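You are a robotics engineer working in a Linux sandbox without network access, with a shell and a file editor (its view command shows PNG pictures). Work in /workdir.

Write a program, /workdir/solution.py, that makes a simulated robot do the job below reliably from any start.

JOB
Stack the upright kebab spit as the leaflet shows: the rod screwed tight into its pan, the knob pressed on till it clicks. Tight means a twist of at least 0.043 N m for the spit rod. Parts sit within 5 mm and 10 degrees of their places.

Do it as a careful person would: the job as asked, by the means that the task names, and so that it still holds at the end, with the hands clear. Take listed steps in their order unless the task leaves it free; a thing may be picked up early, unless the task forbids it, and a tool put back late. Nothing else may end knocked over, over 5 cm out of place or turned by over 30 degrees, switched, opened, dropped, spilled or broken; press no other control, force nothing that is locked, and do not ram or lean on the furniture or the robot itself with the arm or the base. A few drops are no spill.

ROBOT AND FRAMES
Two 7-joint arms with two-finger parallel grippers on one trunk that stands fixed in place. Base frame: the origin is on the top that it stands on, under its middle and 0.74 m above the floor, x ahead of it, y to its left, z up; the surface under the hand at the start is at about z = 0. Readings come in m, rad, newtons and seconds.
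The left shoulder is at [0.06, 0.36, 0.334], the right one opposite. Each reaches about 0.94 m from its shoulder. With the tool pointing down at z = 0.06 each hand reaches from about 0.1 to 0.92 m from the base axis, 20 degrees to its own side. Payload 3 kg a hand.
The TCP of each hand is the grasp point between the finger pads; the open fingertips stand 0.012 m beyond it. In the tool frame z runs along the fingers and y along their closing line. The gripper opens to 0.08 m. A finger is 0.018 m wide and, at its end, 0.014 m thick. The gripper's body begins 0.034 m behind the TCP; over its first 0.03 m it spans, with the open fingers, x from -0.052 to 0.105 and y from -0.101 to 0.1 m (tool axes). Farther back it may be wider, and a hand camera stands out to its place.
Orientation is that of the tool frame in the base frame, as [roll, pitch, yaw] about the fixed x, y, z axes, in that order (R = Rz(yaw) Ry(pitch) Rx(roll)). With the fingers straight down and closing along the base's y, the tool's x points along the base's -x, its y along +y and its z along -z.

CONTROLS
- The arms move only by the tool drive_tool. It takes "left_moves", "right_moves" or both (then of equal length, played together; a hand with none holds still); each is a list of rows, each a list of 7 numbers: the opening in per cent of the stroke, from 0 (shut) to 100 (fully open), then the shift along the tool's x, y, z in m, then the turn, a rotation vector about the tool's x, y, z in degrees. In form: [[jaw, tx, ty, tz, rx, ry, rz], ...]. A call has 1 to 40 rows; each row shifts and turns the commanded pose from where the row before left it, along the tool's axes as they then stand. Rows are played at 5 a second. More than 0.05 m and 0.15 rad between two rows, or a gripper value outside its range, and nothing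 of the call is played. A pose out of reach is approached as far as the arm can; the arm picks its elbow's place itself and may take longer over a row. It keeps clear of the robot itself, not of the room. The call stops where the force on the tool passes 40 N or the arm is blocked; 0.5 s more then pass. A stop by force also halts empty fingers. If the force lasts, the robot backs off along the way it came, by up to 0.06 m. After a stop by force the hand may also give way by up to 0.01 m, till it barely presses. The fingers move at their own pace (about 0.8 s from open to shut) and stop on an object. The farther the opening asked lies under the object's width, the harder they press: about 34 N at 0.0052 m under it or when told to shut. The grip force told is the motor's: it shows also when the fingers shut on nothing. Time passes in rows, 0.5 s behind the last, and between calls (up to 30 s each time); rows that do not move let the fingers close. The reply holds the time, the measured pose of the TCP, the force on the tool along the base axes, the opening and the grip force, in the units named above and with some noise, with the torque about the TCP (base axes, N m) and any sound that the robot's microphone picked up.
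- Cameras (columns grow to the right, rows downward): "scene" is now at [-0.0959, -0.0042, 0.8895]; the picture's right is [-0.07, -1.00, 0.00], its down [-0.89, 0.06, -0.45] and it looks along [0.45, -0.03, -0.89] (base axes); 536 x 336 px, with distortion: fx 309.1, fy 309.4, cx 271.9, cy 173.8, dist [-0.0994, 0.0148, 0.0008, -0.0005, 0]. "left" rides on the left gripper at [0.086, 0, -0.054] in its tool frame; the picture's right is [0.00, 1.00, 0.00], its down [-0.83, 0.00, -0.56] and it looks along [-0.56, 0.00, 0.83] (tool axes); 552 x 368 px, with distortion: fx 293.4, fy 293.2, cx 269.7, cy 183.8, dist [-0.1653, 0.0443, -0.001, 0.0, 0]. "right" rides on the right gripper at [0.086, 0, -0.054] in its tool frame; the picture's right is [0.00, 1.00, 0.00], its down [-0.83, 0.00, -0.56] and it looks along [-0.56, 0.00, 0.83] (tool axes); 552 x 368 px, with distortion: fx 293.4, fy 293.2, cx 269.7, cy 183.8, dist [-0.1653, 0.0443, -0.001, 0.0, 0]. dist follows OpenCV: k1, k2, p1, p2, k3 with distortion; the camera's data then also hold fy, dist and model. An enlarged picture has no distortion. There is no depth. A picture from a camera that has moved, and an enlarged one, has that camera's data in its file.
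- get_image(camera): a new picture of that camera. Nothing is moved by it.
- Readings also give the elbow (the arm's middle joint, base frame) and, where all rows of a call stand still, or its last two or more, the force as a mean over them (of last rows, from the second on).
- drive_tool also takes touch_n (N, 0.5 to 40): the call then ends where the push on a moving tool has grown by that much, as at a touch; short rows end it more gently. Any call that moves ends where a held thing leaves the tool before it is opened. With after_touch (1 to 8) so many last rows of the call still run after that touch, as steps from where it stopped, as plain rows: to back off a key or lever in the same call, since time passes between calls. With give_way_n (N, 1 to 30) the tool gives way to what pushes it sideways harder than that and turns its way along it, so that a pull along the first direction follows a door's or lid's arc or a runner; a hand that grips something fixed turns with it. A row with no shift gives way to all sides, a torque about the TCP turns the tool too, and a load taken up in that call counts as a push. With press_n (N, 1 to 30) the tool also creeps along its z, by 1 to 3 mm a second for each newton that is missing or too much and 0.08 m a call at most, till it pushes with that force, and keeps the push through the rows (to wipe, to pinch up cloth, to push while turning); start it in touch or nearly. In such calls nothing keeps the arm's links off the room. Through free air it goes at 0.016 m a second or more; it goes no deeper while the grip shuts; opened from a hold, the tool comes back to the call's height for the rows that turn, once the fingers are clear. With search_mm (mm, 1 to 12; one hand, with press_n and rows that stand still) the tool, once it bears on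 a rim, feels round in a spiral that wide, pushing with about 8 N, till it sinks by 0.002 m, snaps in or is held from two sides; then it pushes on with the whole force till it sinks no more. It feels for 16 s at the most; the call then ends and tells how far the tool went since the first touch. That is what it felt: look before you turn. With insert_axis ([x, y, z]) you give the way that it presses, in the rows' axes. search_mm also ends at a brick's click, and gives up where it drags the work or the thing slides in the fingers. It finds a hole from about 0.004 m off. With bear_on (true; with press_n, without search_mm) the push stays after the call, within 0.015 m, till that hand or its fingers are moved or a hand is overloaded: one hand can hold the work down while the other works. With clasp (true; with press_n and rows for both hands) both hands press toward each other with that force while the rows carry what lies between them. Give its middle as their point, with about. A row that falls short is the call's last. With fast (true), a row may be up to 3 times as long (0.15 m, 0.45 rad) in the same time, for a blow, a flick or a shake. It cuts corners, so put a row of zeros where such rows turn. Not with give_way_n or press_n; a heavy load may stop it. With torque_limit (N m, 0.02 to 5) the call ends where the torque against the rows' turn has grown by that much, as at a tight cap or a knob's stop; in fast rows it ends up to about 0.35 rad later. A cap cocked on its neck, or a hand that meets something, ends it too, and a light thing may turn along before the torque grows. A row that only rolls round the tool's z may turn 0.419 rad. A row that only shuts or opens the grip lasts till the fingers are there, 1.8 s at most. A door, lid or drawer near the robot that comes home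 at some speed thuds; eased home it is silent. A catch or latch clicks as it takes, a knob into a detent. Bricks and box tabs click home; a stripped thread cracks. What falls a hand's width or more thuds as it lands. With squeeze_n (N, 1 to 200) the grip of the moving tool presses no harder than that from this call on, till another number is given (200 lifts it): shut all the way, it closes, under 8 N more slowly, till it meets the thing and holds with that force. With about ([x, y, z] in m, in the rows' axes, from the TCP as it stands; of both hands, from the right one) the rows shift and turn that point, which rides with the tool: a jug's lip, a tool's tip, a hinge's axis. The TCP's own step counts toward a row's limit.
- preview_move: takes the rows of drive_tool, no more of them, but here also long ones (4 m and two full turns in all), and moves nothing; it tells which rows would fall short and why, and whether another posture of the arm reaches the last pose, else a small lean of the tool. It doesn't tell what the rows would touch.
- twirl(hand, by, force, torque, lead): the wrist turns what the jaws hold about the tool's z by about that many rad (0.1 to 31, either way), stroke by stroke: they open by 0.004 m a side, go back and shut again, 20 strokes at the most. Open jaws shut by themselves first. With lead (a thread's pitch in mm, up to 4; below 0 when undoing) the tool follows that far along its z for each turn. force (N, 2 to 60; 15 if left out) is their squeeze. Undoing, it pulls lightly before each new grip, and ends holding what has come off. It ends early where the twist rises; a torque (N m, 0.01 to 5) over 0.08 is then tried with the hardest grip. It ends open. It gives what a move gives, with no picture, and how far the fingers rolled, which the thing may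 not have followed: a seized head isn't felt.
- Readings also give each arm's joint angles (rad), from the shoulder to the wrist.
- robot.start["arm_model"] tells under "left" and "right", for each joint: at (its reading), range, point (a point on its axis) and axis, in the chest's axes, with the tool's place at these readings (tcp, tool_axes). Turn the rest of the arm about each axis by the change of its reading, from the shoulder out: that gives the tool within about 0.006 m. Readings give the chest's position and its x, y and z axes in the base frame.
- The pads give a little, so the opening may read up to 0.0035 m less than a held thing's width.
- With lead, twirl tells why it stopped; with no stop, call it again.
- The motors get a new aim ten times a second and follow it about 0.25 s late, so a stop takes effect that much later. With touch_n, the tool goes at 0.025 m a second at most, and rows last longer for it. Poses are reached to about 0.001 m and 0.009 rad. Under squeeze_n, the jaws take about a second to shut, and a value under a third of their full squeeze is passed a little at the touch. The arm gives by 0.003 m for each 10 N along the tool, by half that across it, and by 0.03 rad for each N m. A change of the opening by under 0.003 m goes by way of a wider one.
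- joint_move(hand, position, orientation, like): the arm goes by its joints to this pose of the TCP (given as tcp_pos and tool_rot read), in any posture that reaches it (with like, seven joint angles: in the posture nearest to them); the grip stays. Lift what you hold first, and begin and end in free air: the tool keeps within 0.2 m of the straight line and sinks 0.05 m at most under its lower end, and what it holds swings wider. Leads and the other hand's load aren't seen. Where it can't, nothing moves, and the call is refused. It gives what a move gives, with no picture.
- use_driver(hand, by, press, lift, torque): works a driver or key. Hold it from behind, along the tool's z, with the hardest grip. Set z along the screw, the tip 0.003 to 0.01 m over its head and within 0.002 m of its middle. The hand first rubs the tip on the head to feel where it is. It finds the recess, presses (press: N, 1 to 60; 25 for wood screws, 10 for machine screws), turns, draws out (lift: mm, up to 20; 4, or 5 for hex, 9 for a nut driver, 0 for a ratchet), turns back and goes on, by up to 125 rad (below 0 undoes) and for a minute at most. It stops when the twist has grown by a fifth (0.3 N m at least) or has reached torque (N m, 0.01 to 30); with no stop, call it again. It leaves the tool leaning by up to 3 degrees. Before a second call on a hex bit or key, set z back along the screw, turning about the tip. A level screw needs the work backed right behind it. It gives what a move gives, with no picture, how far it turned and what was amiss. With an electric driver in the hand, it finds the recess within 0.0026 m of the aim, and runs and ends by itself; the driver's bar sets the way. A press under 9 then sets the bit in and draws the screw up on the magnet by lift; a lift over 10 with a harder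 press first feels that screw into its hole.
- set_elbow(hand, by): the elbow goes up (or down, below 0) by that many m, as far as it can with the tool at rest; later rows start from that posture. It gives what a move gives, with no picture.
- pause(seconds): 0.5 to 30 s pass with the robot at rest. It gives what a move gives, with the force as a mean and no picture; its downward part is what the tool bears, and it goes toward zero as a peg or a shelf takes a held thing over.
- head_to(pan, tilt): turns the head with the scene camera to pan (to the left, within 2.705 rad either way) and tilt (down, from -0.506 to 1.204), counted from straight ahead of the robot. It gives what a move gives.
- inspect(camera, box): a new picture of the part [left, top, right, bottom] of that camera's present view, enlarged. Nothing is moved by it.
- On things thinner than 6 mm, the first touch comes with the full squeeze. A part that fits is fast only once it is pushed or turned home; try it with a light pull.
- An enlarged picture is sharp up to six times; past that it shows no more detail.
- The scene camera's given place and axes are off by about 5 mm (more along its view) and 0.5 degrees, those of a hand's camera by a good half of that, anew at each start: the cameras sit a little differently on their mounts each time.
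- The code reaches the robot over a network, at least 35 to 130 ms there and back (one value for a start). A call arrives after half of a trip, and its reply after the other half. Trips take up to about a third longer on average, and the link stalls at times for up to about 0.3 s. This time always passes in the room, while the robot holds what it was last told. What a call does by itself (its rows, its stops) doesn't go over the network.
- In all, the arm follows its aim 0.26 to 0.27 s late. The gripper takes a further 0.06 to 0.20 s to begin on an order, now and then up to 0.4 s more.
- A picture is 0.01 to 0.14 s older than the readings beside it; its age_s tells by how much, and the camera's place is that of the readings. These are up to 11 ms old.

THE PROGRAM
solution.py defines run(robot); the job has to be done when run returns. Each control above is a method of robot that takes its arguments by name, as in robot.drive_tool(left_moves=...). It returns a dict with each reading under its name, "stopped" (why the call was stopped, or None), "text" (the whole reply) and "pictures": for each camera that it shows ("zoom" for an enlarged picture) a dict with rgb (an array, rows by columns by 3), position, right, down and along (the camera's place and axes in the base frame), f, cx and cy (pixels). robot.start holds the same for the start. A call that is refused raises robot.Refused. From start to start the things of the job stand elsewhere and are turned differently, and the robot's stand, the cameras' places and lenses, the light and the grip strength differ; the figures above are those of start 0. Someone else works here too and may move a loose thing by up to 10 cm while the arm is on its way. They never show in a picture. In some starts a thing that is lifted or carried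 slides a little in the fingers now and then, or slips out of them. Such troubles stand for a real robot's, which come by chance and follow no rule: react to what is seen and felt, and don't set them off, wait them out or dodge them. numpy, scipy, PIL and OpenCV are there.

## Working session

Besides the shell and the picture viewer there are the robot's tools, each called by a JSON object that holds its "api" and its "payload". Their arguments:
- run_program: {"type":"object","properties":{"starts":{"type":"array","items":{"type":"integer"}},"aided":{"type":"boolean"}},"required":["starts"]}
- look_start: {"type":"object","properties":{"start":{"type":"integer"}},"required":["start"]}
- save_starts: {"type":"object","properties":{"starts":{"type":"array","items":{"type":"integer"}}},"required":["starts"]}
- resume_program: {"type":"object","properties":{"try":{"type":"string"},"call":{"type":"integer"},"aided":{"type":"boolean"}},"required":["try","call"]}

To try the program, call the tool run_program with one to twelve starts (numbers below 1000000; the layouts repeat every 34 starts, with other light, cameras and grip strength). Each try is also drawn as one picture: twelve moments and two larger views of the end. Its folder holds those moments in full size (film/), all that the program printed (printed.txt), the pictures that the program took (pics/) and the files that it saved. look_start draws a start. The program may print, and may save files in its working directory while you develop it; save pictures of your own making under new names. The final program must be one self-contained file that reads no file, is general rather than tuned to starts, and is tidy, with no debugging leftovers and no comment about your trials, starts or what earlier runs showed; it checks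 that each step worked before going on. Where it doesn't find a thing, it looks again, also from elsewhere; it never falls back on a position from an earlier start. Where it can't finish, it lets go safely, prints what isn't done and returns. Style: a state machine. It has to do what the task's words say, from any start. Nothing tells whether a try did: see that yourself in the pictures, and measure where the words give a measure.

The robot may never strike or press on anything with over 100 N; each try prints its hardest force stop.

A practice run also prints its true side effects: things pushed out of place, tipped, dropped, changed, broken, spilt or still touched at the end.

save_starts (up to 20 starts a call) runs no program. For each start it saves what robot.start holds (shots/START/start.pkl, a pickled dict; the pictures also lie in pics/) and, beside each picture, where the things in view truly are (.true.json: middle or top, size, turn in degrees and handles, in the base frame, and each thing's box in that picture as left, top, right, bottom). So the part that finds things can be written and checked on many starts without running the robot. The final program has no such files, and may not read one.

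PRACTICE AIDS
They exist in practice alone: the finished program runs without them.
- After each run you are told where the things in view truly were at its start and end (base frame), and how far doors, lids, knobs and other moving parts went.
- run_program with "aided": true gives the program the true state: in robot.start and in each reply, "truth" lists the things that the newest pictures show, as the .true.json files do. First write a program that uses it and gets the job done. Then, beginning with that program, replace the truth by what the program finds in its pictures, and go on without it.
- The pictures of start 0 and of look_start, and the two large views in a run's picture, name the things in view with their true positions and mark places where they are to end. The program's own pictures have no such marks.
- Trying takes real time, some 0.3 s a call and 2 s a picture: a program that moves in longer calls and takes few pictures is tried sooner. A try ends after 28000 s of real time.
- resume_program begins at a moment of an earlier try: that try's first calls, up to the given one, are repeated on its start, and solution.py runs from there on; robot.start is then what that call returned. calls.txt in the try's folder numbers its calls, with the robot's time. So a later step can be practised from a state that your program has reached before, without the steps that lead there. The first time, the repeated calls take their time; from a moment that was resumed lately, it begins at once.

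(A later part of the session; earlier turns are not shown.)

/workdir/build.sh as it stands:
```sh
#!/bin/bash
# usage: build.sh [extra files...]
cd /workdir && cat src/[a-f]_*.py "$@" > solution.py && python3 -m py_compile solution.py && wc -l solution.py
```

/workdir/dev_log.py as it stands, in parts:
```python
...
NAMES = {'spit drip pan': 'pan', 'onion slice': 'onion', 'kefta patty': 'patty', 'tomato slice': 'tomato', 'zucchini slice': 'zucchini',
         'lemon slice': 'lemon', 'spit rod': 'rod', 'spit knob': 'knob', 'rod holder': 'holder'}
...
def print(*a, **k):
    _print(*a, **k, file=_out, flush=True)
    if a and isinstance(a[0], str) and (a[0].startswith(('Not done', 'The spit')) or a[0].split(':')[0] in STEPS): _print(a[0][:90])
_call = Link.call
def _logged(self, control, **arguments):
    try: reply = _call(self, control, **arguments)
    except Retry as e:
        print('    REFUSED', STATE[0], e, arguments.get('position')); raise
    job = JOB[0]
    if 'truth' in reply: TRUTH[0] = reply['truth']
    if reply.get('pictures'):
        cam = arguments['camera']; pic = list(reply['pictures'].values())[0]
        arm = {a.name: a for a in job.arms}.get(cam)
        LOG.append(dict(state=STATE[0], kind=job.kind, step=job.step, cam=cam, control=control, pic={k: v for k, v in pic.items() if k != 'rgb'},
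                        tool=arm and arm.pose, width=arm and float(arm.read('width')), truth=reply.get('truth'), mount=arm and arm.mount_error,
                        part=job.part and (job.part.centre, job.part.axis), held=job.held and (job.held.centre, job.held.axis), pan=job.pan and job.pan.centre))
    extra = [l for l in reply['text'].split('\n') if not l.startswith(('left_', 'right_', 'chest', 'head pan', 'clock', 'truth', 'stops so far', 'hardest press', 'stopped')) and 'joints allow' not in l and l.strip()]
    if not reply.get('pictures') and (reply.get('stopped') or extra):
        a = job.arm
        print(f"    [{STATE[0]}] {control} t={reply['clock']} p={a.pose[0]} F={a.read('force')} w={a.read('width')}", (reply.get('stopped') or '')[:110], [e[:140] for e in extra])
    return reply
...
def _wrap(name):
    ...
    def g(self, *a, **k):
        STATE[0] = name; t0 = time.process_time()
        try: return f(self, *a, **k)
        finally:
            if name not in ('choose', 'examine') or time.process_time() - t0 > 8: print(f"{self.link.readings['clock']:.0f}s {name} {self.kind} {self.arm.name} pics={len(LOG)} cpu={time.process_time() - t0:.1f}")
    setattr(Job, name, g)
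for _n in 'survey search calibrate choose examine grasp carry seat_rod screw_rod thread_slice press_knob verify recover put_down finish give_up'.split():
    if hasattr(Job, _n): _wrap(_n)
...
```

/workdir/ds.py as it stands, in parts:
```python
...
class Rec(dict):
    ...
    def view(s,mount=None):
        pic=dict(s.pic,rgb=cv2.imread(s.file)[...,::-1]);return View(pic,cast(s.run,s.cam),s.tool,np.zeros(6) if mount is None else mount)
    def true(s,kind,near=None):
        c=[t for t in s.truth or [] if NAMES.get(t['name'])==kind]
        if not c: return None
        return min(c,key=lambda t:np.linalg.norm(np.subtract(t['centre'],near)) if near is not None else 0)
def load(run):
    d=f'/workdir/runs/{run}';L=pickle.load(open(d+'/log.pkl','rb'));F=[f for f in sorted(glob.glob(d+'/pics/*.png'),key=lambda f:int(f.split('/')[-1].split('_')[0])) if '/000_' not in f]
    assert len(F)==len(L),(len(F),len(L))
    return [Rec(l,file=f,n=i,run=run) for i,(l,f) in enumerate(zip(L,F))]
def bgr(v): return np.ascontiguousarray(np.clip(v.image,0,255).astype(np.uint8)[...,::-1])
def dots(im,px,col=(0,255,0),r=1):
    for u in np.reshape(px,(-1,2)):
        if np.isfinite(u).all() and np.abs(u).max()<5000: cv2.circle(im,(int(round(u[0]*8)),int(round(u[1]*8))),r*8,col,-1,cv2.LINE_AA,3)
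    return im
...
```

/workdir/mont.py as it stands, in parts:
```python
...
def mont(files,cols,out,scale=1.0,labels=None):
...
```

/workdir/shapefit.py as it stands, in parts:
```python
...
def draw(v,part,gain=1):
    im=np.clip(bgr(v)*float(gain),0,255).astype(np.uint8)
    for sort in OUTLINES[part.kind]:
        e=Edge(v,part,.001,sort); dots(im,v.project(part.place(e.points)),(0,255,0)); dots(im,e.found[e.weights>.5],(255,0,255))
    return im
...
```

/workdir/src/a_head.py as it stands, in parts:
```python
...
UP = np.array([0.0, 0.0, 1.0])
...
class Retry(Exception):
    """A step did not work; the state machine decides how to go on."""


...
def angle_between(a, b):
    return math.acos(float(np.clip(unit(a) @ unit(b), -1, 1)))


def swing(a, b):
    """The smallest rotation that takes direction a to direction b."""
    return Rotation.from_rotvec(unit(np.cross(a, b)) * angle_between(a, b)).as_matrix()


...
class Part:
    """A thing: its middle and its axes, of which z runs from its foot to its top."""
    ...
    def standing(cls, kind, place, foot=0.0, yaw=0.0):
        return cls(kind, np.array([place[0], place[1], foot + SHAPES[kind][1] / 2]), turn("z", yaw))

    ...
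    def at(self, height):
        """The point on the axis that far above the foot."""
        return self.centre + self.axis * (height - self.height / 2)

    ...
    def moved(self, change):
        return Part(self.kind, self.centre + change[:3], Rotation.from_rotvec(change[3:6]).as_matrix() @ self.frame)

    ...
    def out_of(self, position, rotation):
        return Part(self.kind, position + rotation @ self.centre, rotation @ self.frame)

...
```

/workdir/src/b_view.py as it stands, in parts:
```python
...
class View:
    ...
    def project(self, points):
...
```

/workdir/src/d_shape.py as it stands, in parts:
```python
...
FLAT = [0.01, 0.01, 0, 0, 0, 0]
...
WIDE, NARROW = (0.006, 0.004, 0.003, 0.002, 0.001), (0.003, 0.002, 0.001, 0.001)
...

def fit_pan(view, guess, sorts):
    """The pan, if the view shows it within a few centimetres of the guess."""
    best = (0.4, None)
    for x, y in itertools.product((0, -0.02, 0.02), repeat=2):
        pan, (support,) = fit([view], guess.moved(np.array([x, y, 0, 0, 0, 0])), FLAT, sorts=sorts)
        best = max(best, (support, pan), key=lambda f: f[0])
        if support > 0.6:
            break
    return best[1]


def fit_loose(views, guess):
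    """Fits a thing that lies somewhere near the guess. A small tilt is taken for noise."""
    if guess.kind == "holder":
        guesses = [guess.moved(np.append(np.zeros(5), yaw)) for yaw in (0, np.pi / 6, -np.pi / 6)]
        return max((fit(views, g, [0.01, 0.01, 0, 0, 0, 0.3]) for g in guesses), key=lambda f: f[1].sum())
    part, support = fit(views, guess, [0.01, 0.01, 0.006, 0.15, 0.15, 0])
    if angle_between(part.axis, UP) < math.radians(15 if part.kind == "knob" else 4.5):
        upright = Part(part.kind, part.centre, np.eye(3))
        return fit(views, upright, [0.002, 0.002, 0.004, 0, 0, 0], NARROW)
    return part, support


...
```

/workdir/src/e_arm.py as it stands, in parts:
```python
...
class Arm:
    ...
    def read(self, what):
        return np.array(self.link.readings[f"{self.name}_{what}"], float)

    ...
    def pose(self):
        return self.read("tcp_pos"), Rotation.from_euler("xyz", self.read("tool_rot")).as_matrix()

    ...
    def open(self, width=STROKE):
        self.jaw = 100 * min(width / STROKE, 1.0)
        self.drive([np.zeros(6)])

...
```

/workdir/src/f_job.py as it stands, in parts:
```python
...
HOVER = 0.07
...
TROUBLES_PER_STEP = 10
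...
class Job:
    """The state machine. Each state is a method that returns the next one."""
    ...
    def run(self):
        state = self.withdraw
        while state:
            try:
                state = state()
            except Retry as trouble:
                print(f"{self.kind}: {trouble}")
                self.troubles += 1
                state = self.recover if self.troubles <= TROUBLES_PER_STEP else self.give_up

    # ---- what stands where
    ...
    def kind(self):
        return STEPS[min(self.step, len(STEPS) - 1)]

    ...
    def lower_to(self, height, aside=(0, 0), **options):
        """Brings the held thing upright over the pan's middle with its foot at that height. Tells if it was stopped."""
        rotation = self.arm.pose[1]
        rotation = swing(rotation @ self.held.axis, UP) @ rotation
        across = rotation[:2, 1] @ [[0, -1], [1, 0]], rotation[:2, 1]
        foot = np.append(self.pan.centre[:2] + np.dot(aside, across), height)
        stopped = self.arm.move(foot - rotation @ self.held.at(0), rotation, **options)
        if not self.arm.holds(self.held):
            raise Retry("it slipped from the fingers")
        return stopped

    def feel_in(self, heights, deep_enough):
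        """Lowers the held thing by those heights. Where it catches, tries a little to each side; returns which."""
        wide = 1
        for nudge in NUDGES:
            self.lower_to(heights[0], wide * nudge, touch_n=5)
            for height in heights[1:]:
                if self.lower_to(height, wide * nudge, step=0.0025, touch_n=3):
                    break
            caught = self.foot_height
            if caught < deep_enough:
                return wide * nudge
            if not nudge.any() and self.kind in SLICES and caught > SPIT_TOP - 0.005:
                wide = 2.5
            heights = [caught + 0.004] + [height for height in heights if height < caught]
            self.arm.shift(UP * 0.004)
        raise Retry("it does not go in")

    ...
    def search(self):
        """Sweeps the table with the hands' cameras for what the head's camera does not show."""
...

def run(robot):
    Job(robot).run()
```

```bash
cd /workdir && python3 - <<'E'
s=open('src/a_head.py').read()
s=s.replace('''    """A step did not work; the state machine decides how to go on."""
''','''    """A step did not work. The state machine goes on from the state given, or else from its recovery."""

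    def __init__(self, reason, state=None):
        super().__init__(reason)
        self.state = state
''')
open('src/a_head.py','w').write(s)
s=open('src/f_job.py').read()
s=s.replace("state = self.recover if self.troubles <= TROUBLES_PER_STEP else self.give_up","state = (trouble.state or self.recover) if self.troubles <= TROUBLES_PER_STEP else self.give_up")
s=s.replace('''        self.troubles += 1
        return self.press_knob if self.kind == "knob" else self.thread_slice
''','''        raise Retry("it sits too high", self.press_knob if self.kind == "knob" else self.thread_slice)
''')
open('src/f_job.py','w').write(s)
s=open('dev_log.py').read()
s=s.replace("for _n in 'survey search","for _n in 'withdraw survey search")
s=s.replace("if name not in ('choose', 'examine') or time.process_time() - t0 > 8","if name in ('survey', 'search', 'calibrate', 'screw_rod', 'verify', 'recover', 'finish') or time.process_time() - t0 > 8")
s=s.replace("def run(robot):",'''def _true(kind, near):
    c = [t for t in TRUTH[0] if NAMES.get(t['name']) == kind]
    if not c: return ''
    t = min(c, key=lambda t: np.linalg.norm(np.subtract(t['centre'], near)))
    return f"err {((near - t['centre']) * 1000).round(1)} tilt {t['tilt']}"
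def _spy(name, show):
    f = globals()[name]
    def g(*a, **k):
        r = f(*a, **k); print('      ' + name, show(r, *a)); return r
    globals()[name] = g
_fit = fit; LAST = [None]
def fit(*a, **k):
    r = _fit(*a, **k); r[0].support = r[1].round(2); return r
def _tilt(p): return round(math.degrees(angle_between(p.axis, UP)), 1)
_spy('fit_loose', lambda r, v, g: f"{g.kind} {r[0].centre} tilt {_tilt(r[0])} s={r[1].round(2)} {_true(g.kind, r[0].centre)}")
_spy('fit_pan', lambda r, v, g, s: r and f"{STATE[0]} d={((r.centre - g.centre)[:2] * 1000).round(1)} s={r.support} {_true('pan', r.centre)}")
_spy('fit_held', lambda r, v, g: r and f"d={(v.tool[1].T @ (r.at(0) - g.at(0)) * 1000).round(1)} tip={np.degrees(v.tool[1].T @ (r.axis - g.axis))[:2].round(1)} s={r.support} {_true(g.kind, r.centre)}")
_spy('fit_held_rod', lambda r, v, g, reach: r and f"d={(v.tool[1].T @ (r.at(0) - g.at(0)) * 1000).round(1)} {_true(g.kind, r.centre)}")
_spy('fit_on_spit', lambda r, v, k, p, low: r and f"dz={(r.at(0)[2] - low) * 1000:.1f} s={r.support} {_true(k, r.centre)}")
_hover = Job.hover
def _hover_logged(self, plan):
    print(f"  HOVER {plan.part.kind} {self.arm.name} lean={math.degrees(math.asin(plan.rotation[2, 0])):.0f} cost={plan.cost:.1f} z={plan.position[2] - plan.part.at(0)[2]:.4f}"); return _hover(self, plan)
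Job.hover = _hover_logged
_note = Job.note
def _note_logged(self, found):
    print('  THINGS', ' '.join(f"{t.kind[:3]} {s:.2f} {t.centre[:2].round(2)}" for s, t in found)); return _note(self, found)
Job.note = _note_logged
_feel = Job.feel_in
def _feel_logged(self, *a):
    r = _feel(self, *a); print('  IN', self.kind, (r * 1000).round(1), f'foot {self.foot_height:.4f}'); return r
Job.feel_in = _feel_logged
def run(robot):''')
s=s.replace("""print(f"    [{STATE[0]}] {control} t={reply['clock']} p={a.pose[0]} F={a.read('force')} w={a.read('width')}", (reply.get('stopped') or '')[:110], [e[:140] for e in extra])""",
"""print(f"    [{STATE[0]}] {control} t={reply['clock']} p={a.pose[0]} F={a.read('force')} w={a.read('width')}", f'foot={job.foot_height:.4f}' if job.held else '', (reply.get('stopped') or '').split('; the commanded')[0].replace('the force on the tool changed by as much as was asked', 'TOUCH')[:140], [e[:140] for e in extra])""")
open('dev_log.py','w').write(s)
E
./build.sh dev_log.py
```

```text
1506 solution.py
```

{"api": "run_program", "payload": {"starts": [34], "aided": true}}

```text
start 34: the program ran to its end; ended at 164 s after 126 calls; force stops 0; side effects: none; picture: runs/022_start34/film.png
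truly, at the start (base frame, m): spit drip pan middle [0.264, -0.046, 0.01], turned 101.0 degrees; onion slice middle [0.494, -0.321, 0.007], turned -35.0 degrees; kefta patty middle [0.222, 0.302, 0.009], turned 115.0 degrees; tomato slice middle [0.236, -0.327, 0.014], turned -103.0 degrees; kefta patty middle [0.456, 0.171, 0.017], turned -129.0 degrees; zucchini slice middle [0.365, -0.398, 0.007], turned 1.0 degrees; kefta patty middle [0.428, 0.024, 0.009], turned 38.0 degrees; lemon slice middle [0.367, -0.321, 0.014], turned -180.0 degrees; spit rod middle [0.411, 0.33, 0.075], turned -111.0 degrees; spit knob middle [0.423, -0.142, 0.015], turned -31.0 degrees; rod holder middle [0.411, 0.33, 0.02], turned -111.0 degrees; leaflet middle [0.619, -0.04, 0.133], turned -90.0 degrees; meat board middle [0.35, 0.169, 0.004], turned -102.0 degrees
truly, at the end (base frame, m): spit drip pan middle [0.264, -0.046, 0.01], turned 101.0 degrees; onion slice middle [0.494, -0.321, 0.007], turned -35.0 degrees; kefta patty middle [0.222, 0.302, 0.009], turned 115.0 degrees; tomato slice middle [0.236, -0.327, 0.014], turned -103.0 degrees; kefta patty middle [0.456, 0.171, 0.017], turned -129.0 degrees; zucchini slice middle [0.365, -0.398, 0.007], turned 1.0 degrees; kefta patty middle [0.428, 0.024, 0.009], turned 38.0 degrees; lemon slice middle [0.367, -0.321, 0.014], turned -180.0 degrees; spit rod middle [0.411, 0.33, 0.075], turned -111.0 degrees; spit knob middle [0.423, -0.142, 0.015], turned -31.0 degrees; window sash middle [0.217, 0.653, 0.775], turned to 0.0 degrees (shut 0.0, open 80.0); second left window handle middle [0.779, -0.465, 0.637], turned to 0.0 degrees (shut 0.0, open 90.0); second left window sash middle [0.853, -0.211, 0.775], turned to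 0.0 degrees (shut 0.0, open 80.0)
truly, parts that move: window sash turns from 0 (shut) to 80 (open) degrees: 0 at the start, 0 to 0 on the way, 0 at the end; second left window sash turns from 0 (shut) to 80 (open) degrees: 0 at the start, 0 to 0 on the way, 0 at the end; second left window handle turns from 0 (shut) to 90 (open) degrees: 0 at the start, 0 to 0 on the way, 0 at the end
rod: the pan is not where it was
rod: the pan is not where it was
rod: the pan is not where it was
rod: the pan is not where it was
rod: the pan is not where it was
rod: the pan is not where it was
rod: the pan is not where it was
rod: the pan is not where it was
rod: the pan is not where it was
rod: the pan is not where it was
rod: the pan is not where it was
Not done:
```

```bash
cd /workdir && head -20 runs/022_start34/log.txt | cut -c1-250; cat > t29.py <<'E'
exec(open('shapefit.py').read())
R=load('022_start34')
C=[r for r in R if r.state=='calibrate'][:4]
ims=[]
for r in C:
    v=r.view(); print(r.pan)
    p,s=fit([v],Part.standing('pan',r.pan),FLAT,sorts=('silhouette','line')); print(p.centre,s)
    ims.append(draw(v,p))
mont(ims,2,'tmp/a.png')
E
python3 t29.py
```

```text
  THINGS oni 1.20 [ 0.48 -0.31] lem 1.20 [ 0.36 -0.31] tom 1.16 [ 0.23 -0.32] zuc 1.14 [ 0.36 -0.39] pat 0.99 [0.45 0.18] pat 0.99 [0.21 0.31] pat 0.99 [0.42 0.03] kno 0.98 [ 0.42 -0.13] hol 0.94 [0.4  0.34] kno 0.76 [ 0.29 -0.53] kno 0.66 [ 0.3  -0.
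14s survey rod left pics=5 cpu=2.6
      fit_pan None
22s calibrate rod right pics=6 cpu=1.0
rod: the pan is not where it was
22s recover rod right pics=6 cpu=0.0
  THINGS oni 1.20 [ 0.48 -0.31] lem 1.20 [ 0.36 -0.31] tom 1.15 [ 0.23 -0.32] zuc 1.15 [ 0.36 -0.39] pat 0.99 [0.45 0.18] pat 0.99 [0.42 0.03] pat 0.99 [0.21 0.31] kno 0.97 [ 0.42 -0.13] hol 0.94 [0.4  0.34] kno 0.75 [ 0.29 -0.53] kno 0.66 [ 0.36 -0.
28s survey rod right pics=11 cpu=2.4
      fit_pan None
38s calibrate rod right pics=12 cpu=1.0
rod: the pan is not where it was
38s recover rod right pics=12 cpu=0.0
  THINGS oni 1.20 [ 0.48 -0.31] lem 1.20 [ 0.36 -0.31] tom 1.15 [ 0.23 -0.32] zuc 1.14 [ 0.36 -0.39] pat 0.99 [0.45 0.18] pat 0.99 [0.21 0.31] pat 0.99 [0.42 0.03] kno 0.97 [ 0.42 -0.13] hol 0.94 [0.4  0.34] kno 0.76 [ 0.29 -0.53] kno 0.67 [ 0.3  -0.
45s survey rod right pics=17 cpu=2.4
      fit_pan None
53s calibrate rod right pics=18 cpu=0.9
rod: the pan is not where it was
53s recover rod right pics=18 cpu=0.0
  THINGS oni 1.20 [ 0.48 -0.31] lem 1.20 [ 0.36 -0.31] tom 1.15 [ 0.23 -0.32] zuc 1.14 [ 0.36 -0.39] pat 0.99 [0.21 0.31] pat 0.99 [0.45 0.18] pat 0.99 [0.42 0.03] kno 0.97 [ 0.42 -0.13] hol 0.93 [0.4  0.34] kno 0.77 [ 0.29 -0.53] kno 0.66 [ 0.3  -0.
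60s survey rod right pics=23 cpu=2.1
[ 0.258 -0.04   0.01 ]
[ 0.2657 -0.0434  0.01  ] [0.3348]
[ 0.258 -0.04   0.01 ]
[ 0.2596 -0.0456  0.01  ] [0.3892]
[ 0.258 -0.04   0.01 ]
[ 0.2632 -0.0429  0.01  ] [0.3624]
[ 0.258 -0.04   0.01 ]
[ 0.2637 -0.0429  0.01  ] [0.3802]
```

View /workdir/tmp/a.png

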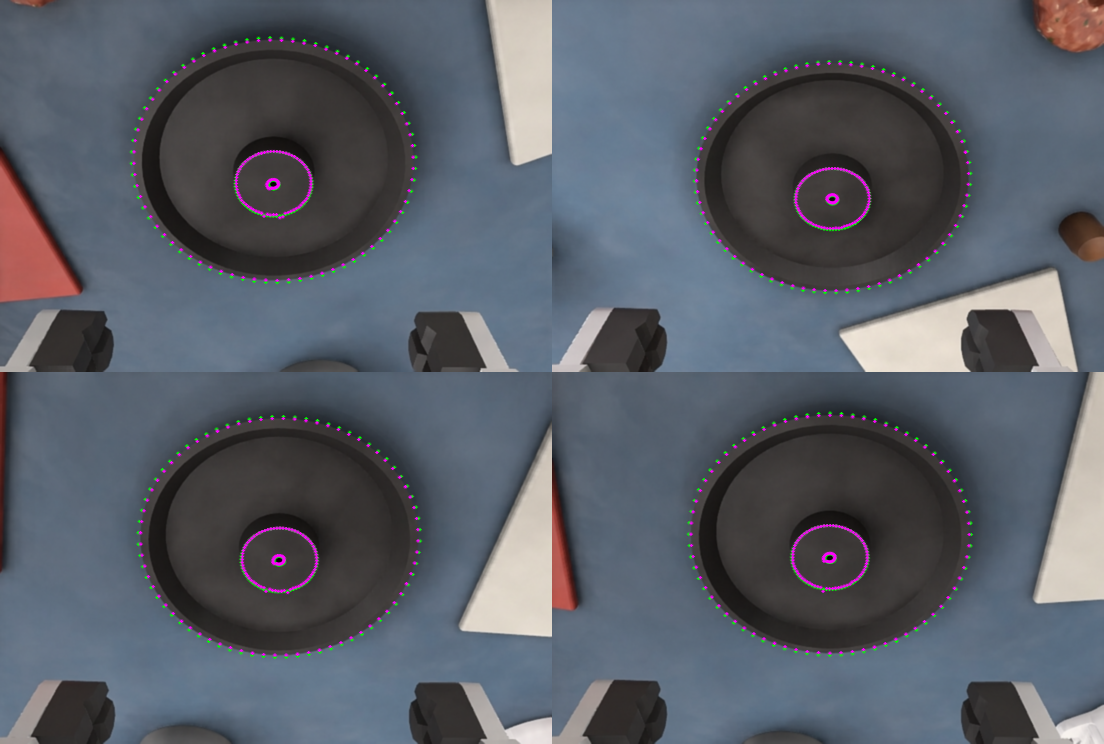

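```bash
cd /workdir && python3 - <<'E'
s=open('src/d_shape.py').read()
i=s.index('def fit_pan'); j=s.index('def fit_loose')
s=s[:i]+'''def fit_pan(view, guess, sorts):
    """The pan, if the view shows it within a few centimetres of the guess."""
    best = (0.4, None)
    for x, y in itertools.product((0, -0.02, 0.02), repeat=2):
        start = guess.moved(np.array([x, y, 0, 0, 0, 0]))
        pan, (support,) = fit([view], start, [0.01, 0.01, 0.004, 0, 0, 0], sorts=sorts)
        best = max(best, (support, pan), key=lambda f: f[0])
        if support > 0.6:
            break
    return best[1] and fit([view], Part.standing("pan", best[1].centre), FLAT, NARROW, sorts=sorts)[0]


'''+s[j:]
open('src/d_shape.py','w').write(s)
s=open('dev_log.py').read()
s=s.replace("_print(a[0][:90])","_print(' '.join(map(str, a))[:110])")
s=s.replace("""for s, t in found))""","""for s, t in found if t.kind != 'knob' or s > .72))""")
open('dev_log.py','w').write(s)
E
./build.sh dev_log.py
```

```text
1507 solution.py
```

{"api": "run_program", "payload": {"starts": [34], "aided": true}}

```text
start 34: the program ran to its end; ended at 689 s after 323 calls; force stops 0; side effects: none; picture: runs/023_start34/film.png
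truly, at the start (base frame, m): spit drip pan middle [0.264, -0.046, 0.01], turned 101.0 degrees; onion slice middle [0.494, -0.321, 0.007], turned -35.0 degrees; kefta patty middle [0.222, 0.302, 0.009], turned 115.0 degrees; tomato slice middle [0.236, -0.327, 0.014], turned -103.0 degrees; kefta patty middle [0.456, 0.171, 0.017], turned -129.0 degrees; zucchini slice middle [0.365, -0.398, 0.007], turned 1.0 degrees; kefta patty middle [0.428, 0.024, 0.009], turned 38.0 degrees; lemon slice middle [0.367, -0.321, 0.014], turned -180.0 degrees; spit rod middle [0.411, 0.33, 0.075], turned -111.0 degrees; spit knob middle [0.423, -0.142, 0.015], turned -31.0 degrees; rod holder middle [0.411, 0.33, 0.02], turned -111.0 degrees; leaflet middle [0.619, -0.04, 0.133], turned -90.0 degrees; meat board middle [0.35, 0.169, 0.004], turned -102.0 degrees
truly, at the end (base frame, m): spit drip pan middle [0.262, -0.043, 0.01], turned 101.0 degrees; onion slice middle [0.263, -0.042, 0.027], turned -125.0 degrees; kefta patty middle [0.262, -0.043, 0.104], turned 75.0 degrees; tomato slice middle [0.263, -0.043, 0.058], turned -53.0 degrees; kefta patty middle [0.262, -0.044, 0.043], turned -177.0 degrees; zucchini slice middle [0.263, -0.042, 0.088], turned 11.0 degrees; kefta patty middle [0.263, -0.043, 0.073], turned 19.0 degrees; lemon slice middle [0.262, -0.042, 0.119], turned 142.0 degrees; spit rod middle [0.262, -0.043, 0.078], turned 140.0 degrees; spit knob middle [0.262, -0.043, 0.145], turned -61.0 degrees; window sash middle [0.217, 0.653, 0.775], turned to 0.0 degrees (shut 0.0, open 80.0); second left window handle middle [0.779, -0.465, 0.637], turned to 0.0 degrees (shut 0.0, open 90.0); second left window sash middle [0.853, -0.211, 0.775], turned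 to 0.0 degrees (shut 0.0, open 80.0)
truly, parts that move: window sash turns from 0 (shut) to 80 (open) degrees: 0 at the start, 0 to 0 on the way, 0 at the end; second left window sash turns from 0 (shut) to 80 (open) degrees: 0 at the start, 0 to 0 on the way, 0 at the end; second left window handle turns from 0 (shut) to 90 (open) degrees: 0 at the start, 0 to 0 on the way, 0 at the end
The spit is stacked.
```

```bash
cd /workdir && cut -c1-200 runs/023_start34/log.txt
```

```text
  THINGS oni 1.20 [ 0.48 -0.31] lem 1.20 [ 0.36 -0.31] tom 1.15 [ 0.23 -0.32] zuc 1.15 [ 0.36 -0.39] pat 0.99 [0.45 0.18] pat 0.99 [0.42 0.03] pat 0.99 [0.21 0.31] kno 0.97 [ 0.42 -0.13] hol 0.93 [0.4
13s survey rod left pics=5 cpu=2.5
      fit_pan calibrate d=[ 7.5 -3.4] s=[0.38] err [1.5 2.6 0. ] tilt 0
      fit_pan calibrate d=[-6.2 -4.7] s=[0.28] err [-4.6 -2.   0. ] tilt 0
      fit_pan calibrate d=[9.5 0.2] s=[0.33] err [ 4.9 -1.8  0. ] tilt 0
      fit_pan calibrate d=[-4.6 -3.1] s=[0.31] err [ 0.3 -4.9  0. ] tilt 0
33s calibrate rod right pics=9 cpu=2.6
      fit_pan calibrate d=[0.2 6.8] s=[0.67] err [0.2 5.4 0. ] tilt 0
      fit_pan calibrate d=[ 3.8 -6.3] s=[0.62] err [ 4.  -0.8  0. ] tilt 0
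      fit_pan calibrate d=[-8.8  0.4] s=[0.59] err [-4.9 -0.5  0. ] tilt 0
      fit_pan calibrate d=[ 5.9 -3.4] s=[0.36] err [ 1.  -3.8  0. ] tilt 0
62s calibrate rod left pics=13 cpu=2.9
      fit_loose holder [0.4111 0.3307 0.02  ] tilt 0.0 s=[0.89 0.86] err [0.1 0.7 0. ] tilt 0
  HOVER rod left lean=0 cost=2.0 z=0.1120
      fit_loose holder [0.411  0.3307 0.02  ] tilt 0.0 s=[0.88 0.87 0.9 ] err [-0.   0.7  0. ] tilt 0
      fit_pan carry d=[ 0.2 -0.3] s=[0.83] err [-0.   0.1  0. ] tilt 0
      fit_held_rod d=[-1.1 -0.3 -0. ] err [-0.7  0.5  0.3] tilt 0
    [seat_rod] drive_tool t=90.5 p=[ 0.2596 -0.0569  0.133 ] F=[ 0.7  0.3 -0.1] w=0.0073 foot=0.0198 stopped in row 7 (left hand): TOUCH []
      fit_held_rod d=[-0.6 -0.1 -0. ] err [-0.1 -0.2  0.3] tilt 1
    [seat_rod] drive_tool t=94.6 p=[ 0.2644 -0.0461  0.1313] F=[ 0.4 -0.2 -0.9] w=0.0073 foot=0.0183 stopped in row 4 (left hand): TOUCH []
    [seat_rod] drive_tool t=98.3 p=[ 0.2633 -0.0448  0.1314] F=[ 0.5  0.  -1.3] w=0.0073 foot=0.0184 stopped in row 4 (left hand): TOUCH []
    [seat_rod] drive_tool t=101.8 p=[ 0.265  -0.0465  0.132 ] F=[ 0.9 -0.3 -0.4] w=0.0073 foot=0.0190 stopped in row 3 (left hand): TOUCH []
    [seat_rod] drive_tool t=105.5 p=[ 0.2632 -0.0472  0.1312] F=[0.1 0.4 0.6] w=0.0073 foot=0.0182 stopped in row 4 (left hand): TOUCH []
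    [seat_rod] drive_tool t=109.1 p=[ 0.2656 -0.0448  0.1313] F=[ 0.   0.1 -1. ] w=0.0073 foot=0.0183 stopped in row 3 (left hand): TOUCH []
    [seat_rod] drive_tool t=112.6 p=[ 0.2611 -0.0451  0.132 ] F=[ 0.6 -0.3 -0.3] w=0.0073 foot=0.0190 stopped in row 3 (left hand): TOUCH []
    [seat_rod] drive_tool t=116.2 p=[ 0.2663 -0.0469  0.1323] F=[0.  0.4 0.2] w=0.0073 foot=0.0193 stopped in row 3 (left hand): TOUCH []
    [seat_rod] drive_tool t=119.9 p=[ 0.2613 -0.0466  0.1327] F=[0.5 0.1 0. ] w=0.0073 foot=0.0197 stopped in row 4 (left hand): TOUCH []
    [seat_rod] drive_tool t=123.5 p=[ 0.2663 -0.0451  0.1325] F=[-0.7 -0.2 -0.9] w=0.0073 foot=0.0195 stopped in row 4 (left hand): TOUCH []
    [seat_rod] drive_tool t=127.6 p=[ 0.2631 -0.0441  0.1278] F=[-0.1 -0.4 -2.7] w=0.007 foot=0.0148 stopped in row 6 (left hand): TOUCH []
  IN rod [ 1.6 -1.8] foot 0.0148
  HOVER rod left lean=0 cost=1.3 z=0.1120
      fit_pan screw_rod d=[-1.3  2.6] s=[0.84] err [-0.6  0.6  0. ] tilt 0
    [screw_rod] twirl t=190.0 p=[ 0.263  -0.0437  0.1237] F=[ 0.4  0.3 -0.3] w=0.0145   ['fingers rolled: 12.008', 'strokes: 5']
    [screw_rod] twirl t=241.7 p=[ 0.2625 -0.0419  0.1207] F=[ 0.1 -0.8  0.7] w=0.0145   ['fingers rolled: 12.008', 'strokes: 6']
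    [screw_rod] twirl t=285.4 p=[ 0.2621 -0.0422  0.118 ] F=[ 0.1 -0.6  0.2] w=0.0143   ['fingers rolled: 12.008', 'strokes: 5']
    [screw_rod] twirl t=310.4 p=[ 0.2627 -0.0419  0.1176] F=[0.6 0.  0. ] w=0.0141  the twist at the wrist rose to the torque asked for ['fingers rolled: 1.292', 'strokes: 3']
    [screw_rod] drive_tool t=315.1 p=[ 0.2626 -0.0428  0.1171] F=[-0.1  0.4  0. ] w=0.0071  stopped in row 3 (left hand): the torque grew by the amount asked []
318s screw_rod onion left pics=22 cpu=1.5
      fit_loose onion [ 0.4931 -0.3202  0.0075] tilt 0.0 s=[0.89 0.92] err [-0.9  0.8  0.5] tilt 0
  HOVER onion left lean=-9 cost=3.6 z=0.0159
      fit_loose onion [ 0.4932 -0.3202  0.0075] tilt 0.0 s=[0.89 0.91 0.9 ] err [-0.8  0.8  0.5] tilt 0
      fit_pan carry d=[0.1 1.2] s=[0.92] err [0.5 0.8 0. ] tilt 0
      fit_held d=[-0.2  0.  -0.1] tip=[-0.6  0.2] s=[0.88] err [0.1 0.7 0.9] tilt 0
  IN onion [0. 0.] foot 0.1225
      fit_pan thread_slice d=[-0.6 -0. ] s=[0.81] err [-0.1  0.8  0. ] tilt 0
      fit_pan verify d=[0.1 0.1] s=[0.88] err [0.6 0.9 0. ] tilt 0
      fit_on_spit dz=1.5 s=[0.86] err [0.4 0.4 1.5] tilt 0
367s verify patty left pics=30 cpu=2.1
      fit_loose patty [0.4552 0.1715 0.018 ] tilt 0.0 s=[0.82 0.8 ] err [-0.8  0.5  1. ] tilt 0
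  HOVER patty left lean=0 cost=1.5 z=0.0180
      fit_loose patty [0.4552 0.1715 0.018 ] tilt 0.0 s=[0.82 0.8  0.82] err [-0.8  0.5  1. ] tilt 0
      fit_pan carry d=[-0.7 -0.1] s=[0.89] err [-0.   0.7  0. ] tilt 0
      fit_held d=[0.2 0.3 1.1] tip=[-1.6  0.5] s=[0.9] err [-0.3  0.7  0.1] tilt 0
  IN patty [0. 0.] foot 0.1215
      fit_pan thread_slice d=[0.3 0. ] s=[0.79] err [0.2 0.7 0. ] tilt 0
      fit_pan verify d=[0.1 0.2] s=[0.9] err [0.  0.9 0. ] tilt 0
      fit_on_spit dz=2.5 s=[0.86] err [-0.1  1.3  2.5] tilt 0
410s verify tomato left pics=38 cpu=1.6
    REFUSED examine joint_move was refused: it found no way there; nothing moved [0.24301453703780768, -0.3082073332672023, 0.10412383606772055]
    REFUSED examine joint_move was refused: it found no way there; nothing moved [0.24301453703780768, -0.3082073332672023, 0.10412383606772055]
    REFUSED examine joint_move was refused: it found no way there; nothing moved [0.24301453703780768, -0.3082073332672023, 0.10412383606772055]
      fit_loose tomato [ 0.2353 -0.3266  0.0146] tilt 0.0 s=[0.81 0.86] err [-0.7  0.4  0.6] tilt 0
  HOVER tomato left lean=0 cost=1.9 z=0.0150
    REFUSED grasp joint_move was refused: it found no way there; nothing moved [0.23527020789537595, -0.32659960132049726, 0.09355752221251576]
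      fit_loose tomato [ 0.2352 -0.3267  0.0145] tilt 0.0 s=[0.8  0.85 0.84] err [-0.8  0.3  0.5] tilt 0
      fit_pan carry d=[ 0.2 -0. ] s=[0.89] err [0.3 0.9 0. ] tilt 0
      fit_held d=[-0.  -0.4  0.3] tip=[-1.1  0.3] s=[0.87] err [-0.3  0.5  0.3] tilt 0
  IN tomato [0. 0.] foot 0.1222
      fit_pan thread_slice d=[-0.3 -0.2] s=[0.76] err [0.  0.7 0. ] tilt 0
      fit_pan verify d=[-0.3  0.2] s=[0.9] err [0.  1.1 0. ] tilt 0
      fit_on_spit dz=1.5 s=[0.76] err [-0.6  1.   1.5] tilt 0
458s verify patty left pics=46 cpu=1.3
      fit_loose patty [0.4276 0.0248 0.0098] tilt 0.0 s=[0.89 0.89] err [-0.4  0.8  0.8] tilt 0
  HOVER patty left lean=0 cost=1.4 z=0.0180
      fit_loose patty [0.4276 0.0248 0.0099] tilt 0.0 s=[0.89 0.89 0.87] err [-0.4  0.8  0.9] tilt 0
      fit_pan carry d=[ 0.2 -0.4] s=[0.89] err [0.2 0.7 0. ] tilt 0
      fit_held d=[0.4 0.2 0.8] tip=[-1.6  1.3] s=[0.85] err [-0.8  1.1  1. ] tilt 0
  IN patty [0. 0.] foot 0.1216
      fit_pan thread_slice d=[-0.1  0.1] s=[0.79] err [0.1 0.8 0. ] tilt 0
      fit_pan verify d=[-0.3  0.2] s=[0.9] err [-0.1  0.9  0. ] tilt 0
      fit_on_spit dz=1.5 s=[0.81] err [-0.8  1.   1.5] tilt 0
499s verify zucchini left pics=54 cpu=1.3
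      fit_loose zucchini [ 0.3644 -0.3975  0.0072] tilt 0.0 s=[0.83 0.9 ] err [-0.6  0.5  0.2] tilt 0
  HOVER zucchini left lean=9 cost=3.2 z=0.0154
      fit_loose zucchini [ 0.3641 -0.3977  0.0071] tilt 0.0 s=[0.8  0.88 0.85] err [-0.9  0.3  0.1] tilt 0
      fit_pan carry d=[ 0.3 -0.5] s=[0.84] err [0.2 0.4 0. ] tilt 0
      fit_held d=[ 0.7  0.4 -0.5] tip=[-0.6  0.2] s=[0.91] err [-0.2  0.3  1.6] tilt 0
  IN zucchini [0. 0.] foot 0.1228
      fit_pan thread_slice d=[-0.2  0.3] s=[0.74] err [0.  0.7 0. ] tilt 0
      fit_pan verify d=[0.2 0. ] s=[0.87] err [0.4 0.4 0. ] tilt 0
      fit_on_spit dz=1.3 s=[0.86] err [0.4 0.4 1.8] tilt 0
547s verify patty left pics=62 cpu=1.2
      fit_loose patty [0.2214 0.3005 0.0093] tilt 0.0 s=[0.91 0.88] err [-0.6 -1.5  0.3] tilt 0
  HOVER patty right lean=0 cost=2.7 z=0.0180
      fit_loose patty [0.2214 0.3004 0.0093] tilt 0.0 s=[0.91 0.88 0.87] err [-0.6 -1.6  0.3] tilt 0
      fit_pan carry d=[-0.4 -1.8] s=[0.91] err [ 0.  -1.4  0. ] tilt 0
      fit_held d=[0.9 1.2 0.5] tip=[-0.7  0. ] s=[0.87] err [-0.9 -1.4  0. ] tilt 0
  IN patty [0. 0.] foot 0.1210
      fit_pan thread_slice d=[0.2 0.5] s=[0.79] err [ 0.2 -0.9  0. ] tilt 0
      fit_pan verify d=[0.3 0.6] s=[0.75] err [ 0.3 -0.8  0. ] tilt 0
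      fit_on_spit dz=0.7 s=[0.81] err [ 0.  -1.   0.7] tilt 0
593s verify lemon right pics=70 cpu=1.0
      fit_loose lemon [ 0.3663 -0.3201  0.0145] tilt 0.0 s=[0.81 0.81] err [-0.7  0.9  0.5] tilt 0
  HOVER lemon left lean=0 cost=1.5 z=0.0150
      fit_loose lemon [ 0.3663 -0.32    0.0147] tilt 0.0 s=[0.81 0.81 0.82] err [-0.7  1.   0.7] tilt 0
      fit_pan carry d=[-0.2  1.8] s=[0.81] err [0.1 1.  0. ] tilt 0
      fit_held d=[0.3 0.6 0.4] tip=[-0.9  0.1] s=[0.86] err [0.4 0.4 0.4] tilt 0
  IN lemon [0. 0.] foot 0.1230
      fit_pan thread_slice d=[ 0. -0.] s=[0.76] err [0.1 1.  0. ] tilt 0
      fit_pan verify d=[-0.2 -0.1] s=[0.78] err [-0.2  0.9  0. ] tilt 0
      fit_on_spit dz=0.2 s=[0.87] err [-0.8  0.3  0.2] tilt 0
643s verify knob left pics=78 cpu=1.0
      fit_loose knob [ 0.4227 -0.1418  0.0157] tilt 0.0 s=[0.74 0.81] err [-0.3  0.2  0.7] tilt 0
  HOVER knob left lean=0 cost=1.4 z=0.0190
      fit_loose knob [ 0.4227 -0.1417  0.0158] tilt 0.0 s=[0.72 0.82 0.76] err [-0.3  0.3  0.8] tilt 0
      fit_pan carry d=[0.1 0. ] s=[0.8] err [-0.   0.9  0. ] tilt 0
      fit_held d=[-0.7  0.6 -0.2] tip=[-0.4 -0.3] s=[0.75] err [-0.5  0.1  1.2] tilt 0
  IN knob [0. 0.] foot 0.1377
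    [press_knob] drive_tool t=680.1 p=[ 0.2623 -0.0421  0.1485] F=[ 0.9 -1.5 -2.1] w=0.0254 foot=0.1309 stopped in row 6 (left hand): TOUCH ['heard: snap']
      fit_pan verify d=[0.2 0. ] s=[0.8] err [0.1 1.  0. ] tilt 0
      fit_on_spit dz=0.4 s=[0.79] err [0.4 0.7 0.4] tilt 0
684s verify knob left pics=85 cpu=0.8
684s recover knob left pics=85 cpu=0.0
The spit is stacked.
689s finish knob left pics=85 cpu=0.0
```

```bash
cd /workdir && cat > t29.py <<'E'
exec(open('shapefit.py').read())
R=load('023_start34')
C=[r for r in R if r.kind=='rod' and r.state in('carry','seat_rod','screw_rod')]
ims=[]
for r in C:
    v=r.view(r.mount); print(r.state,r.pan,r.tool[0],r.tool[1][:,2],r.tool[1][:,0],r.held,r.true('rod'))
    if r.state=='seat_rod':
        p,s=fit([v],Part.standing('pan',r.pan),FLAT,NARROW,sorts=('line','hole')); print(p.centre,s)
        im=draw(v,p,1.5)
        g=Part('rod',r.held[0],swing(UP,r.held[1])).out_of(*r.tool); dots(im,v.project(g.at(0)),(0,0,255),2); print('foot',g.at(0))
    else: im=bgr(v)
    ims.append(im)
mont(ims,3,'tmp/a.png')
E
python3 t29.py; grep -n "drive_tool" runs/023_start34/calls.txt | sed -n 8,26p | cut -c1-330
```

```text
carry [ 0.2638 -0.0456  0.01  ] [ 0.263  -0.046   0.1685] [-0.0023  0.002  -1.    ] [ 0.8658 -0.5003 -0.003 ] (array([-0.0003,  0.    ,  0.0442]), array([ 0.    ,  0.0006, -1.    ])) {'name': 'spit rod', 'centre': [0.262, -0.046, 0.124], 'size': [0.008, 0.008, 0.138], 'yaw': 139.0, 'tilt': 0, 'foot_top_z': [0.055, 0.193]}
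carry [ 0.264  -0.0459  0.01  ] [ 0.263  -0.046   0.1685] [-0.0023  0.002  -1.    ] [ 0.8658 -0.5003 -0.003 ] (array([-0.0003,  0.    ,  0.0442]), array([ 0.    ,  0.0006, -1.    ])) {'name': 'spit rod', 'centre': [0.263, -0.046, 0.124], 'size': [0.008, 0.008, 0.138], 'yaw': 139.0, 'tilt': 0, 'foot_top_z': [0.055, 0.193]}
seat_rod [ 0.264  -0.0459  0.01  ] [ 0.2593 -0.0564  0.1373] [ 0.0077 -0.0086 -0.9999] [ 0.8658 -0.5003  0.011 ] (array([-0.0007, -0.0001,  0.044 ]), array([ 0.01  ,  0.0029, -0.9999])) {'name': 'spit rod', 'centre': [0.259, -0.056, 0.093], 'size': [0.008, 0.008, 0.138], 'yaw': 139.0, 'tilt': 1, 'foot_top_z': [0.024, 0.162]}
[ 0.2637 -0.046   0.01  ] [0.8713]
foot [ 0.2591 -0.0564  0.0243]
seat_rod [ 0.264  -0.0459  0.01  ] [ 0.2593 -0.0564  0.1373] [ 0.0077 -0.0086 -0.9999] [ 0.8658 -0.5003  0.011 ] (array([-0.0009, -0.0001,  0.044 ]), array([ 0.0157,  0.0034, -0.9999])) {'name': 'spit rod', 'centre': [0.259, -0.056, 0.093], 'size': [0.008, 0.008, 0.138], 'yaw': 139.0, 'tilt': 1, 'foot_top_z': [0.024, 0.162]}
[ 0.2637 -0.046   0.01  ] [0.8777]
foot [ 0.2586 -0.0561  0.0243]
screw_rod [ 0.2637 -0.046   0.01  ] [ 0.2637 -0.0459  0.1972] [-0.0032 -0.0011 -1.    ] [ 0.9851 -0.1721 -0.003 ] None {'name': 'spit rod', 'centre': [0.263, -0.044, 0.084], 'size': [0.008, 0.008, 0.138], 'yaw': 135.0, 'tilt': 0, 'foot_top_z': [0.015, 0.153]}
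screw_rod [ 0.2624 -0.0434  0.01  ] [ 0.2627 -0.0428  0.1171] [-0.0002  0.0026 -1.    ] [0.9965 0.0839 0.    ] None {'name': 'spit rod', 'centre': [0.262, -0.043, 0.078], 'size': [0.008, 0.008, 0.138], 'yaw': 140.0, 'tilt': 0, 'foot_top_z': [0.009, 0.147]}
51:51 88.6 s drive_tool
52:52 90.5 s drive_tool
53:53 91.7 s drive_tool
56:56 93.3 s drive_tool
57:57 94.6 s drive_tool
58:58 95.8 s drive_tool
59:59 96.9 s drive_tool
60:60 98.3 s drive_tool
61:61 99.4 s drive_tool
62:62 100.6 s drive_tool
63:63 101.8 s drive_tool
64:64 103.0 s drive_tool
65:65 104.2 s drive_tool
66:66 105.5 s drive_tool
67:67 106.7 s drive_tool
68:68 107.8 s drive_tool
69:69 109.1 s drive_tool
70:70 110.2 s drive_tool
71:71 111.4 s drive_tool
```

View /workdir/tmp/a.png

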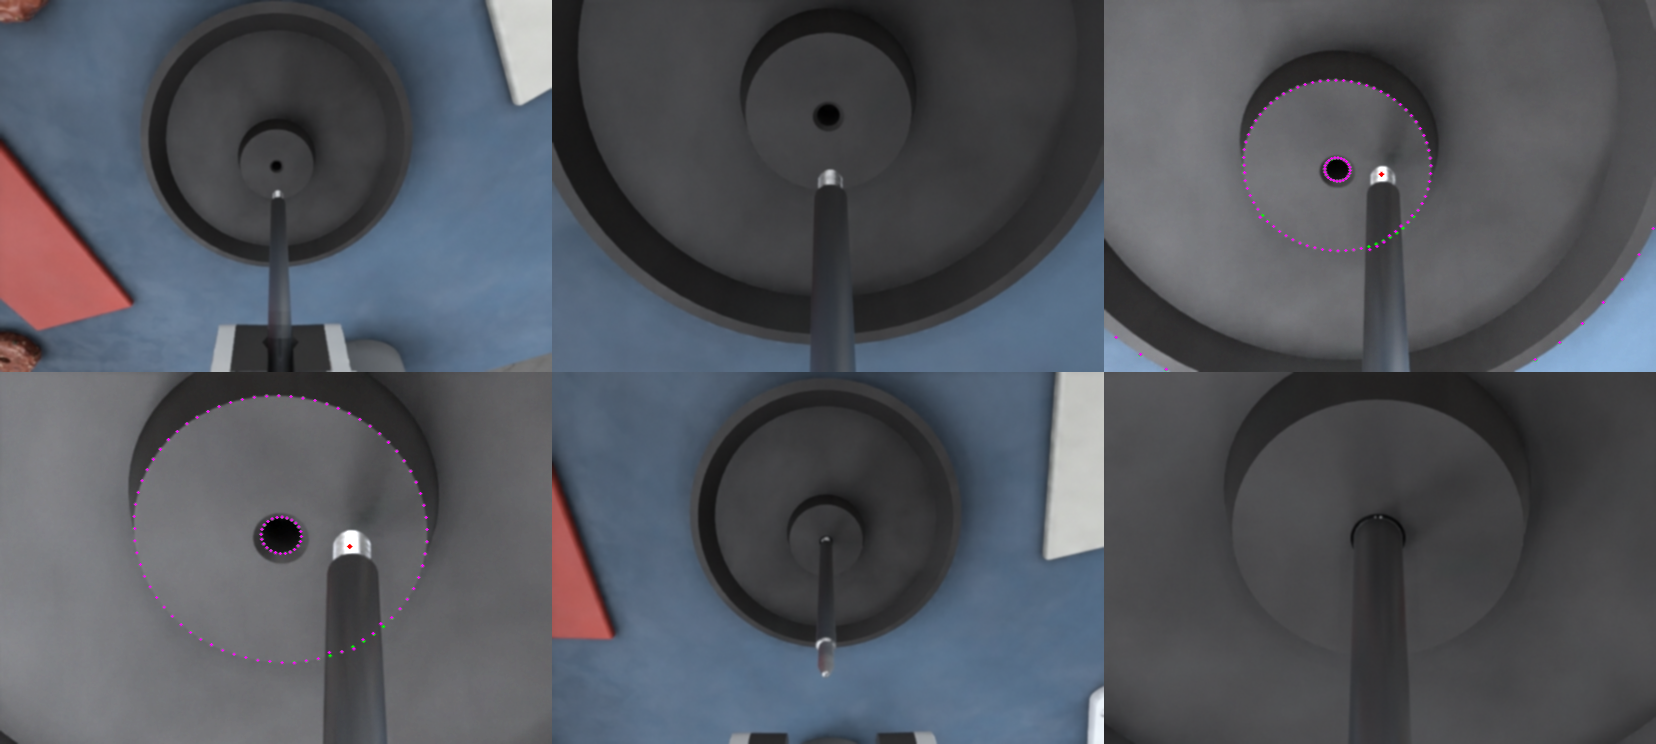

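```bash
cd /workdir && python3 - <<'E'
s=open('src/f_job.py').read()
s=s.replace('''        rotation = swing(rotation @ self.held.axis, UP) @ rotation
        across''','''        if angle_between(rotation @ self.held.axis, UP) > math.radians(1):
            rotation = swing(rotation @ self.held.axis, UP) @ rotation
        across''')
s=s.replace('''    def feel_in(self, heights, deep_enough):''','''    def sink_to(self, height, aside):
        """Lowers the held thing gently, going on after a mere graze. Tells if it was held up."""
        before = np.inf
        while self.lower_to(height, aside, step=0.002, touch_n=3):
            if self.foot_height > before - 0.0005:
                return True
            before = self.foot_height
        return False

    def feel_in(self, heights, deep_enough):''')
s=s.replace("if self.lower_to(height, wide * nudge, step=0.0025, touch_n=3):","if self.sink_to(height, wide * nudge):")
open('src/f_job.py','w').write(s)
s=open('dev_log.py').read()
s=s.replace("""f'foot={job.foot_height:.4f}' if job.held else ''""","""f'foot={job.foot_height:.4f} {((job.held.out_of(*a.pose).at(0) - job.pan.centre)[:2] * 1000).round(1)}' if job.held else ''""")
s=s.replace("""f'foot {self.foot_height:.4f}'); return r""","""f'foot {self.foot_height:.4f}', ((self.held.out_of(*self.arm.pose).at(0) - self.pan.centre)[:2] * 1000).round(1)); return r""")
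open('dev_log.py','w').write(s)
E
./build.sh dev_log.py
cat > brief.py <<'E'
"""brief.py RUNPREFIX : only the unusual lines of each log"""
import sys,glob,re
for d in sorted(glob.glob(f'/workdir/runs/{sys.argv[1]}*')):
    print('==',d.split('/')[-1]); hov=[]
    for l in open(d+'/log.txt'):
        l=l.rstrip(); nums=lambda k:[float(x) for x in re.search(k+r'=?\s?\[([^\]]*)\]',l).group(1).split()] if re.search(k+r'=?\s?\[([^\]]*)\]',l) else []
        show=True
        if 'HOVER' in l: w=l.split(); hov.append(f"{w[1][:3]}:{w[2][0]}{w[3][5:]}"); show=float(w[4][5:])>6
        elif 'THINGS' in l or 'fingers rolled: 12.0' in l or re.match(r'\d+s ',l): show=bool(re.search(r's (search|finish|give_up)|cpu=\d\d',l))
        elif 'fit_pan calibrate' in l: show=False
        elif 'fit_' in l and 'None' not in l:
            s=nums(' s'); e=nums('err'); dd=nums(' d'); tip=nums('tip')
            show=(s and min(s)<.65) or (e and max(map(abs,e))>2.9) or (dd and max(map(abs,dd))>3) or (tip and max(map(abs,tip))>4) or bool(re.search(r'tilt [1-9]\d',l))
        elif l.startswith('  IN'): show='[0. 0.]' not in l
        elif 'twist at' in l or 'torque grew' in l or 'snap' in l or 'The spit is' in l: show=False
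        elif '[seat_rod]' in l and 'TOUCH' in l: show=False
        elif 'REFUSED' in l: show=False; hov.append('R')
        if show: print('  ',re.sub(r'\s+',' ',l)[:210])
    print('  ',' '.join(hov))
E
```

```text
1517 solution.py
```

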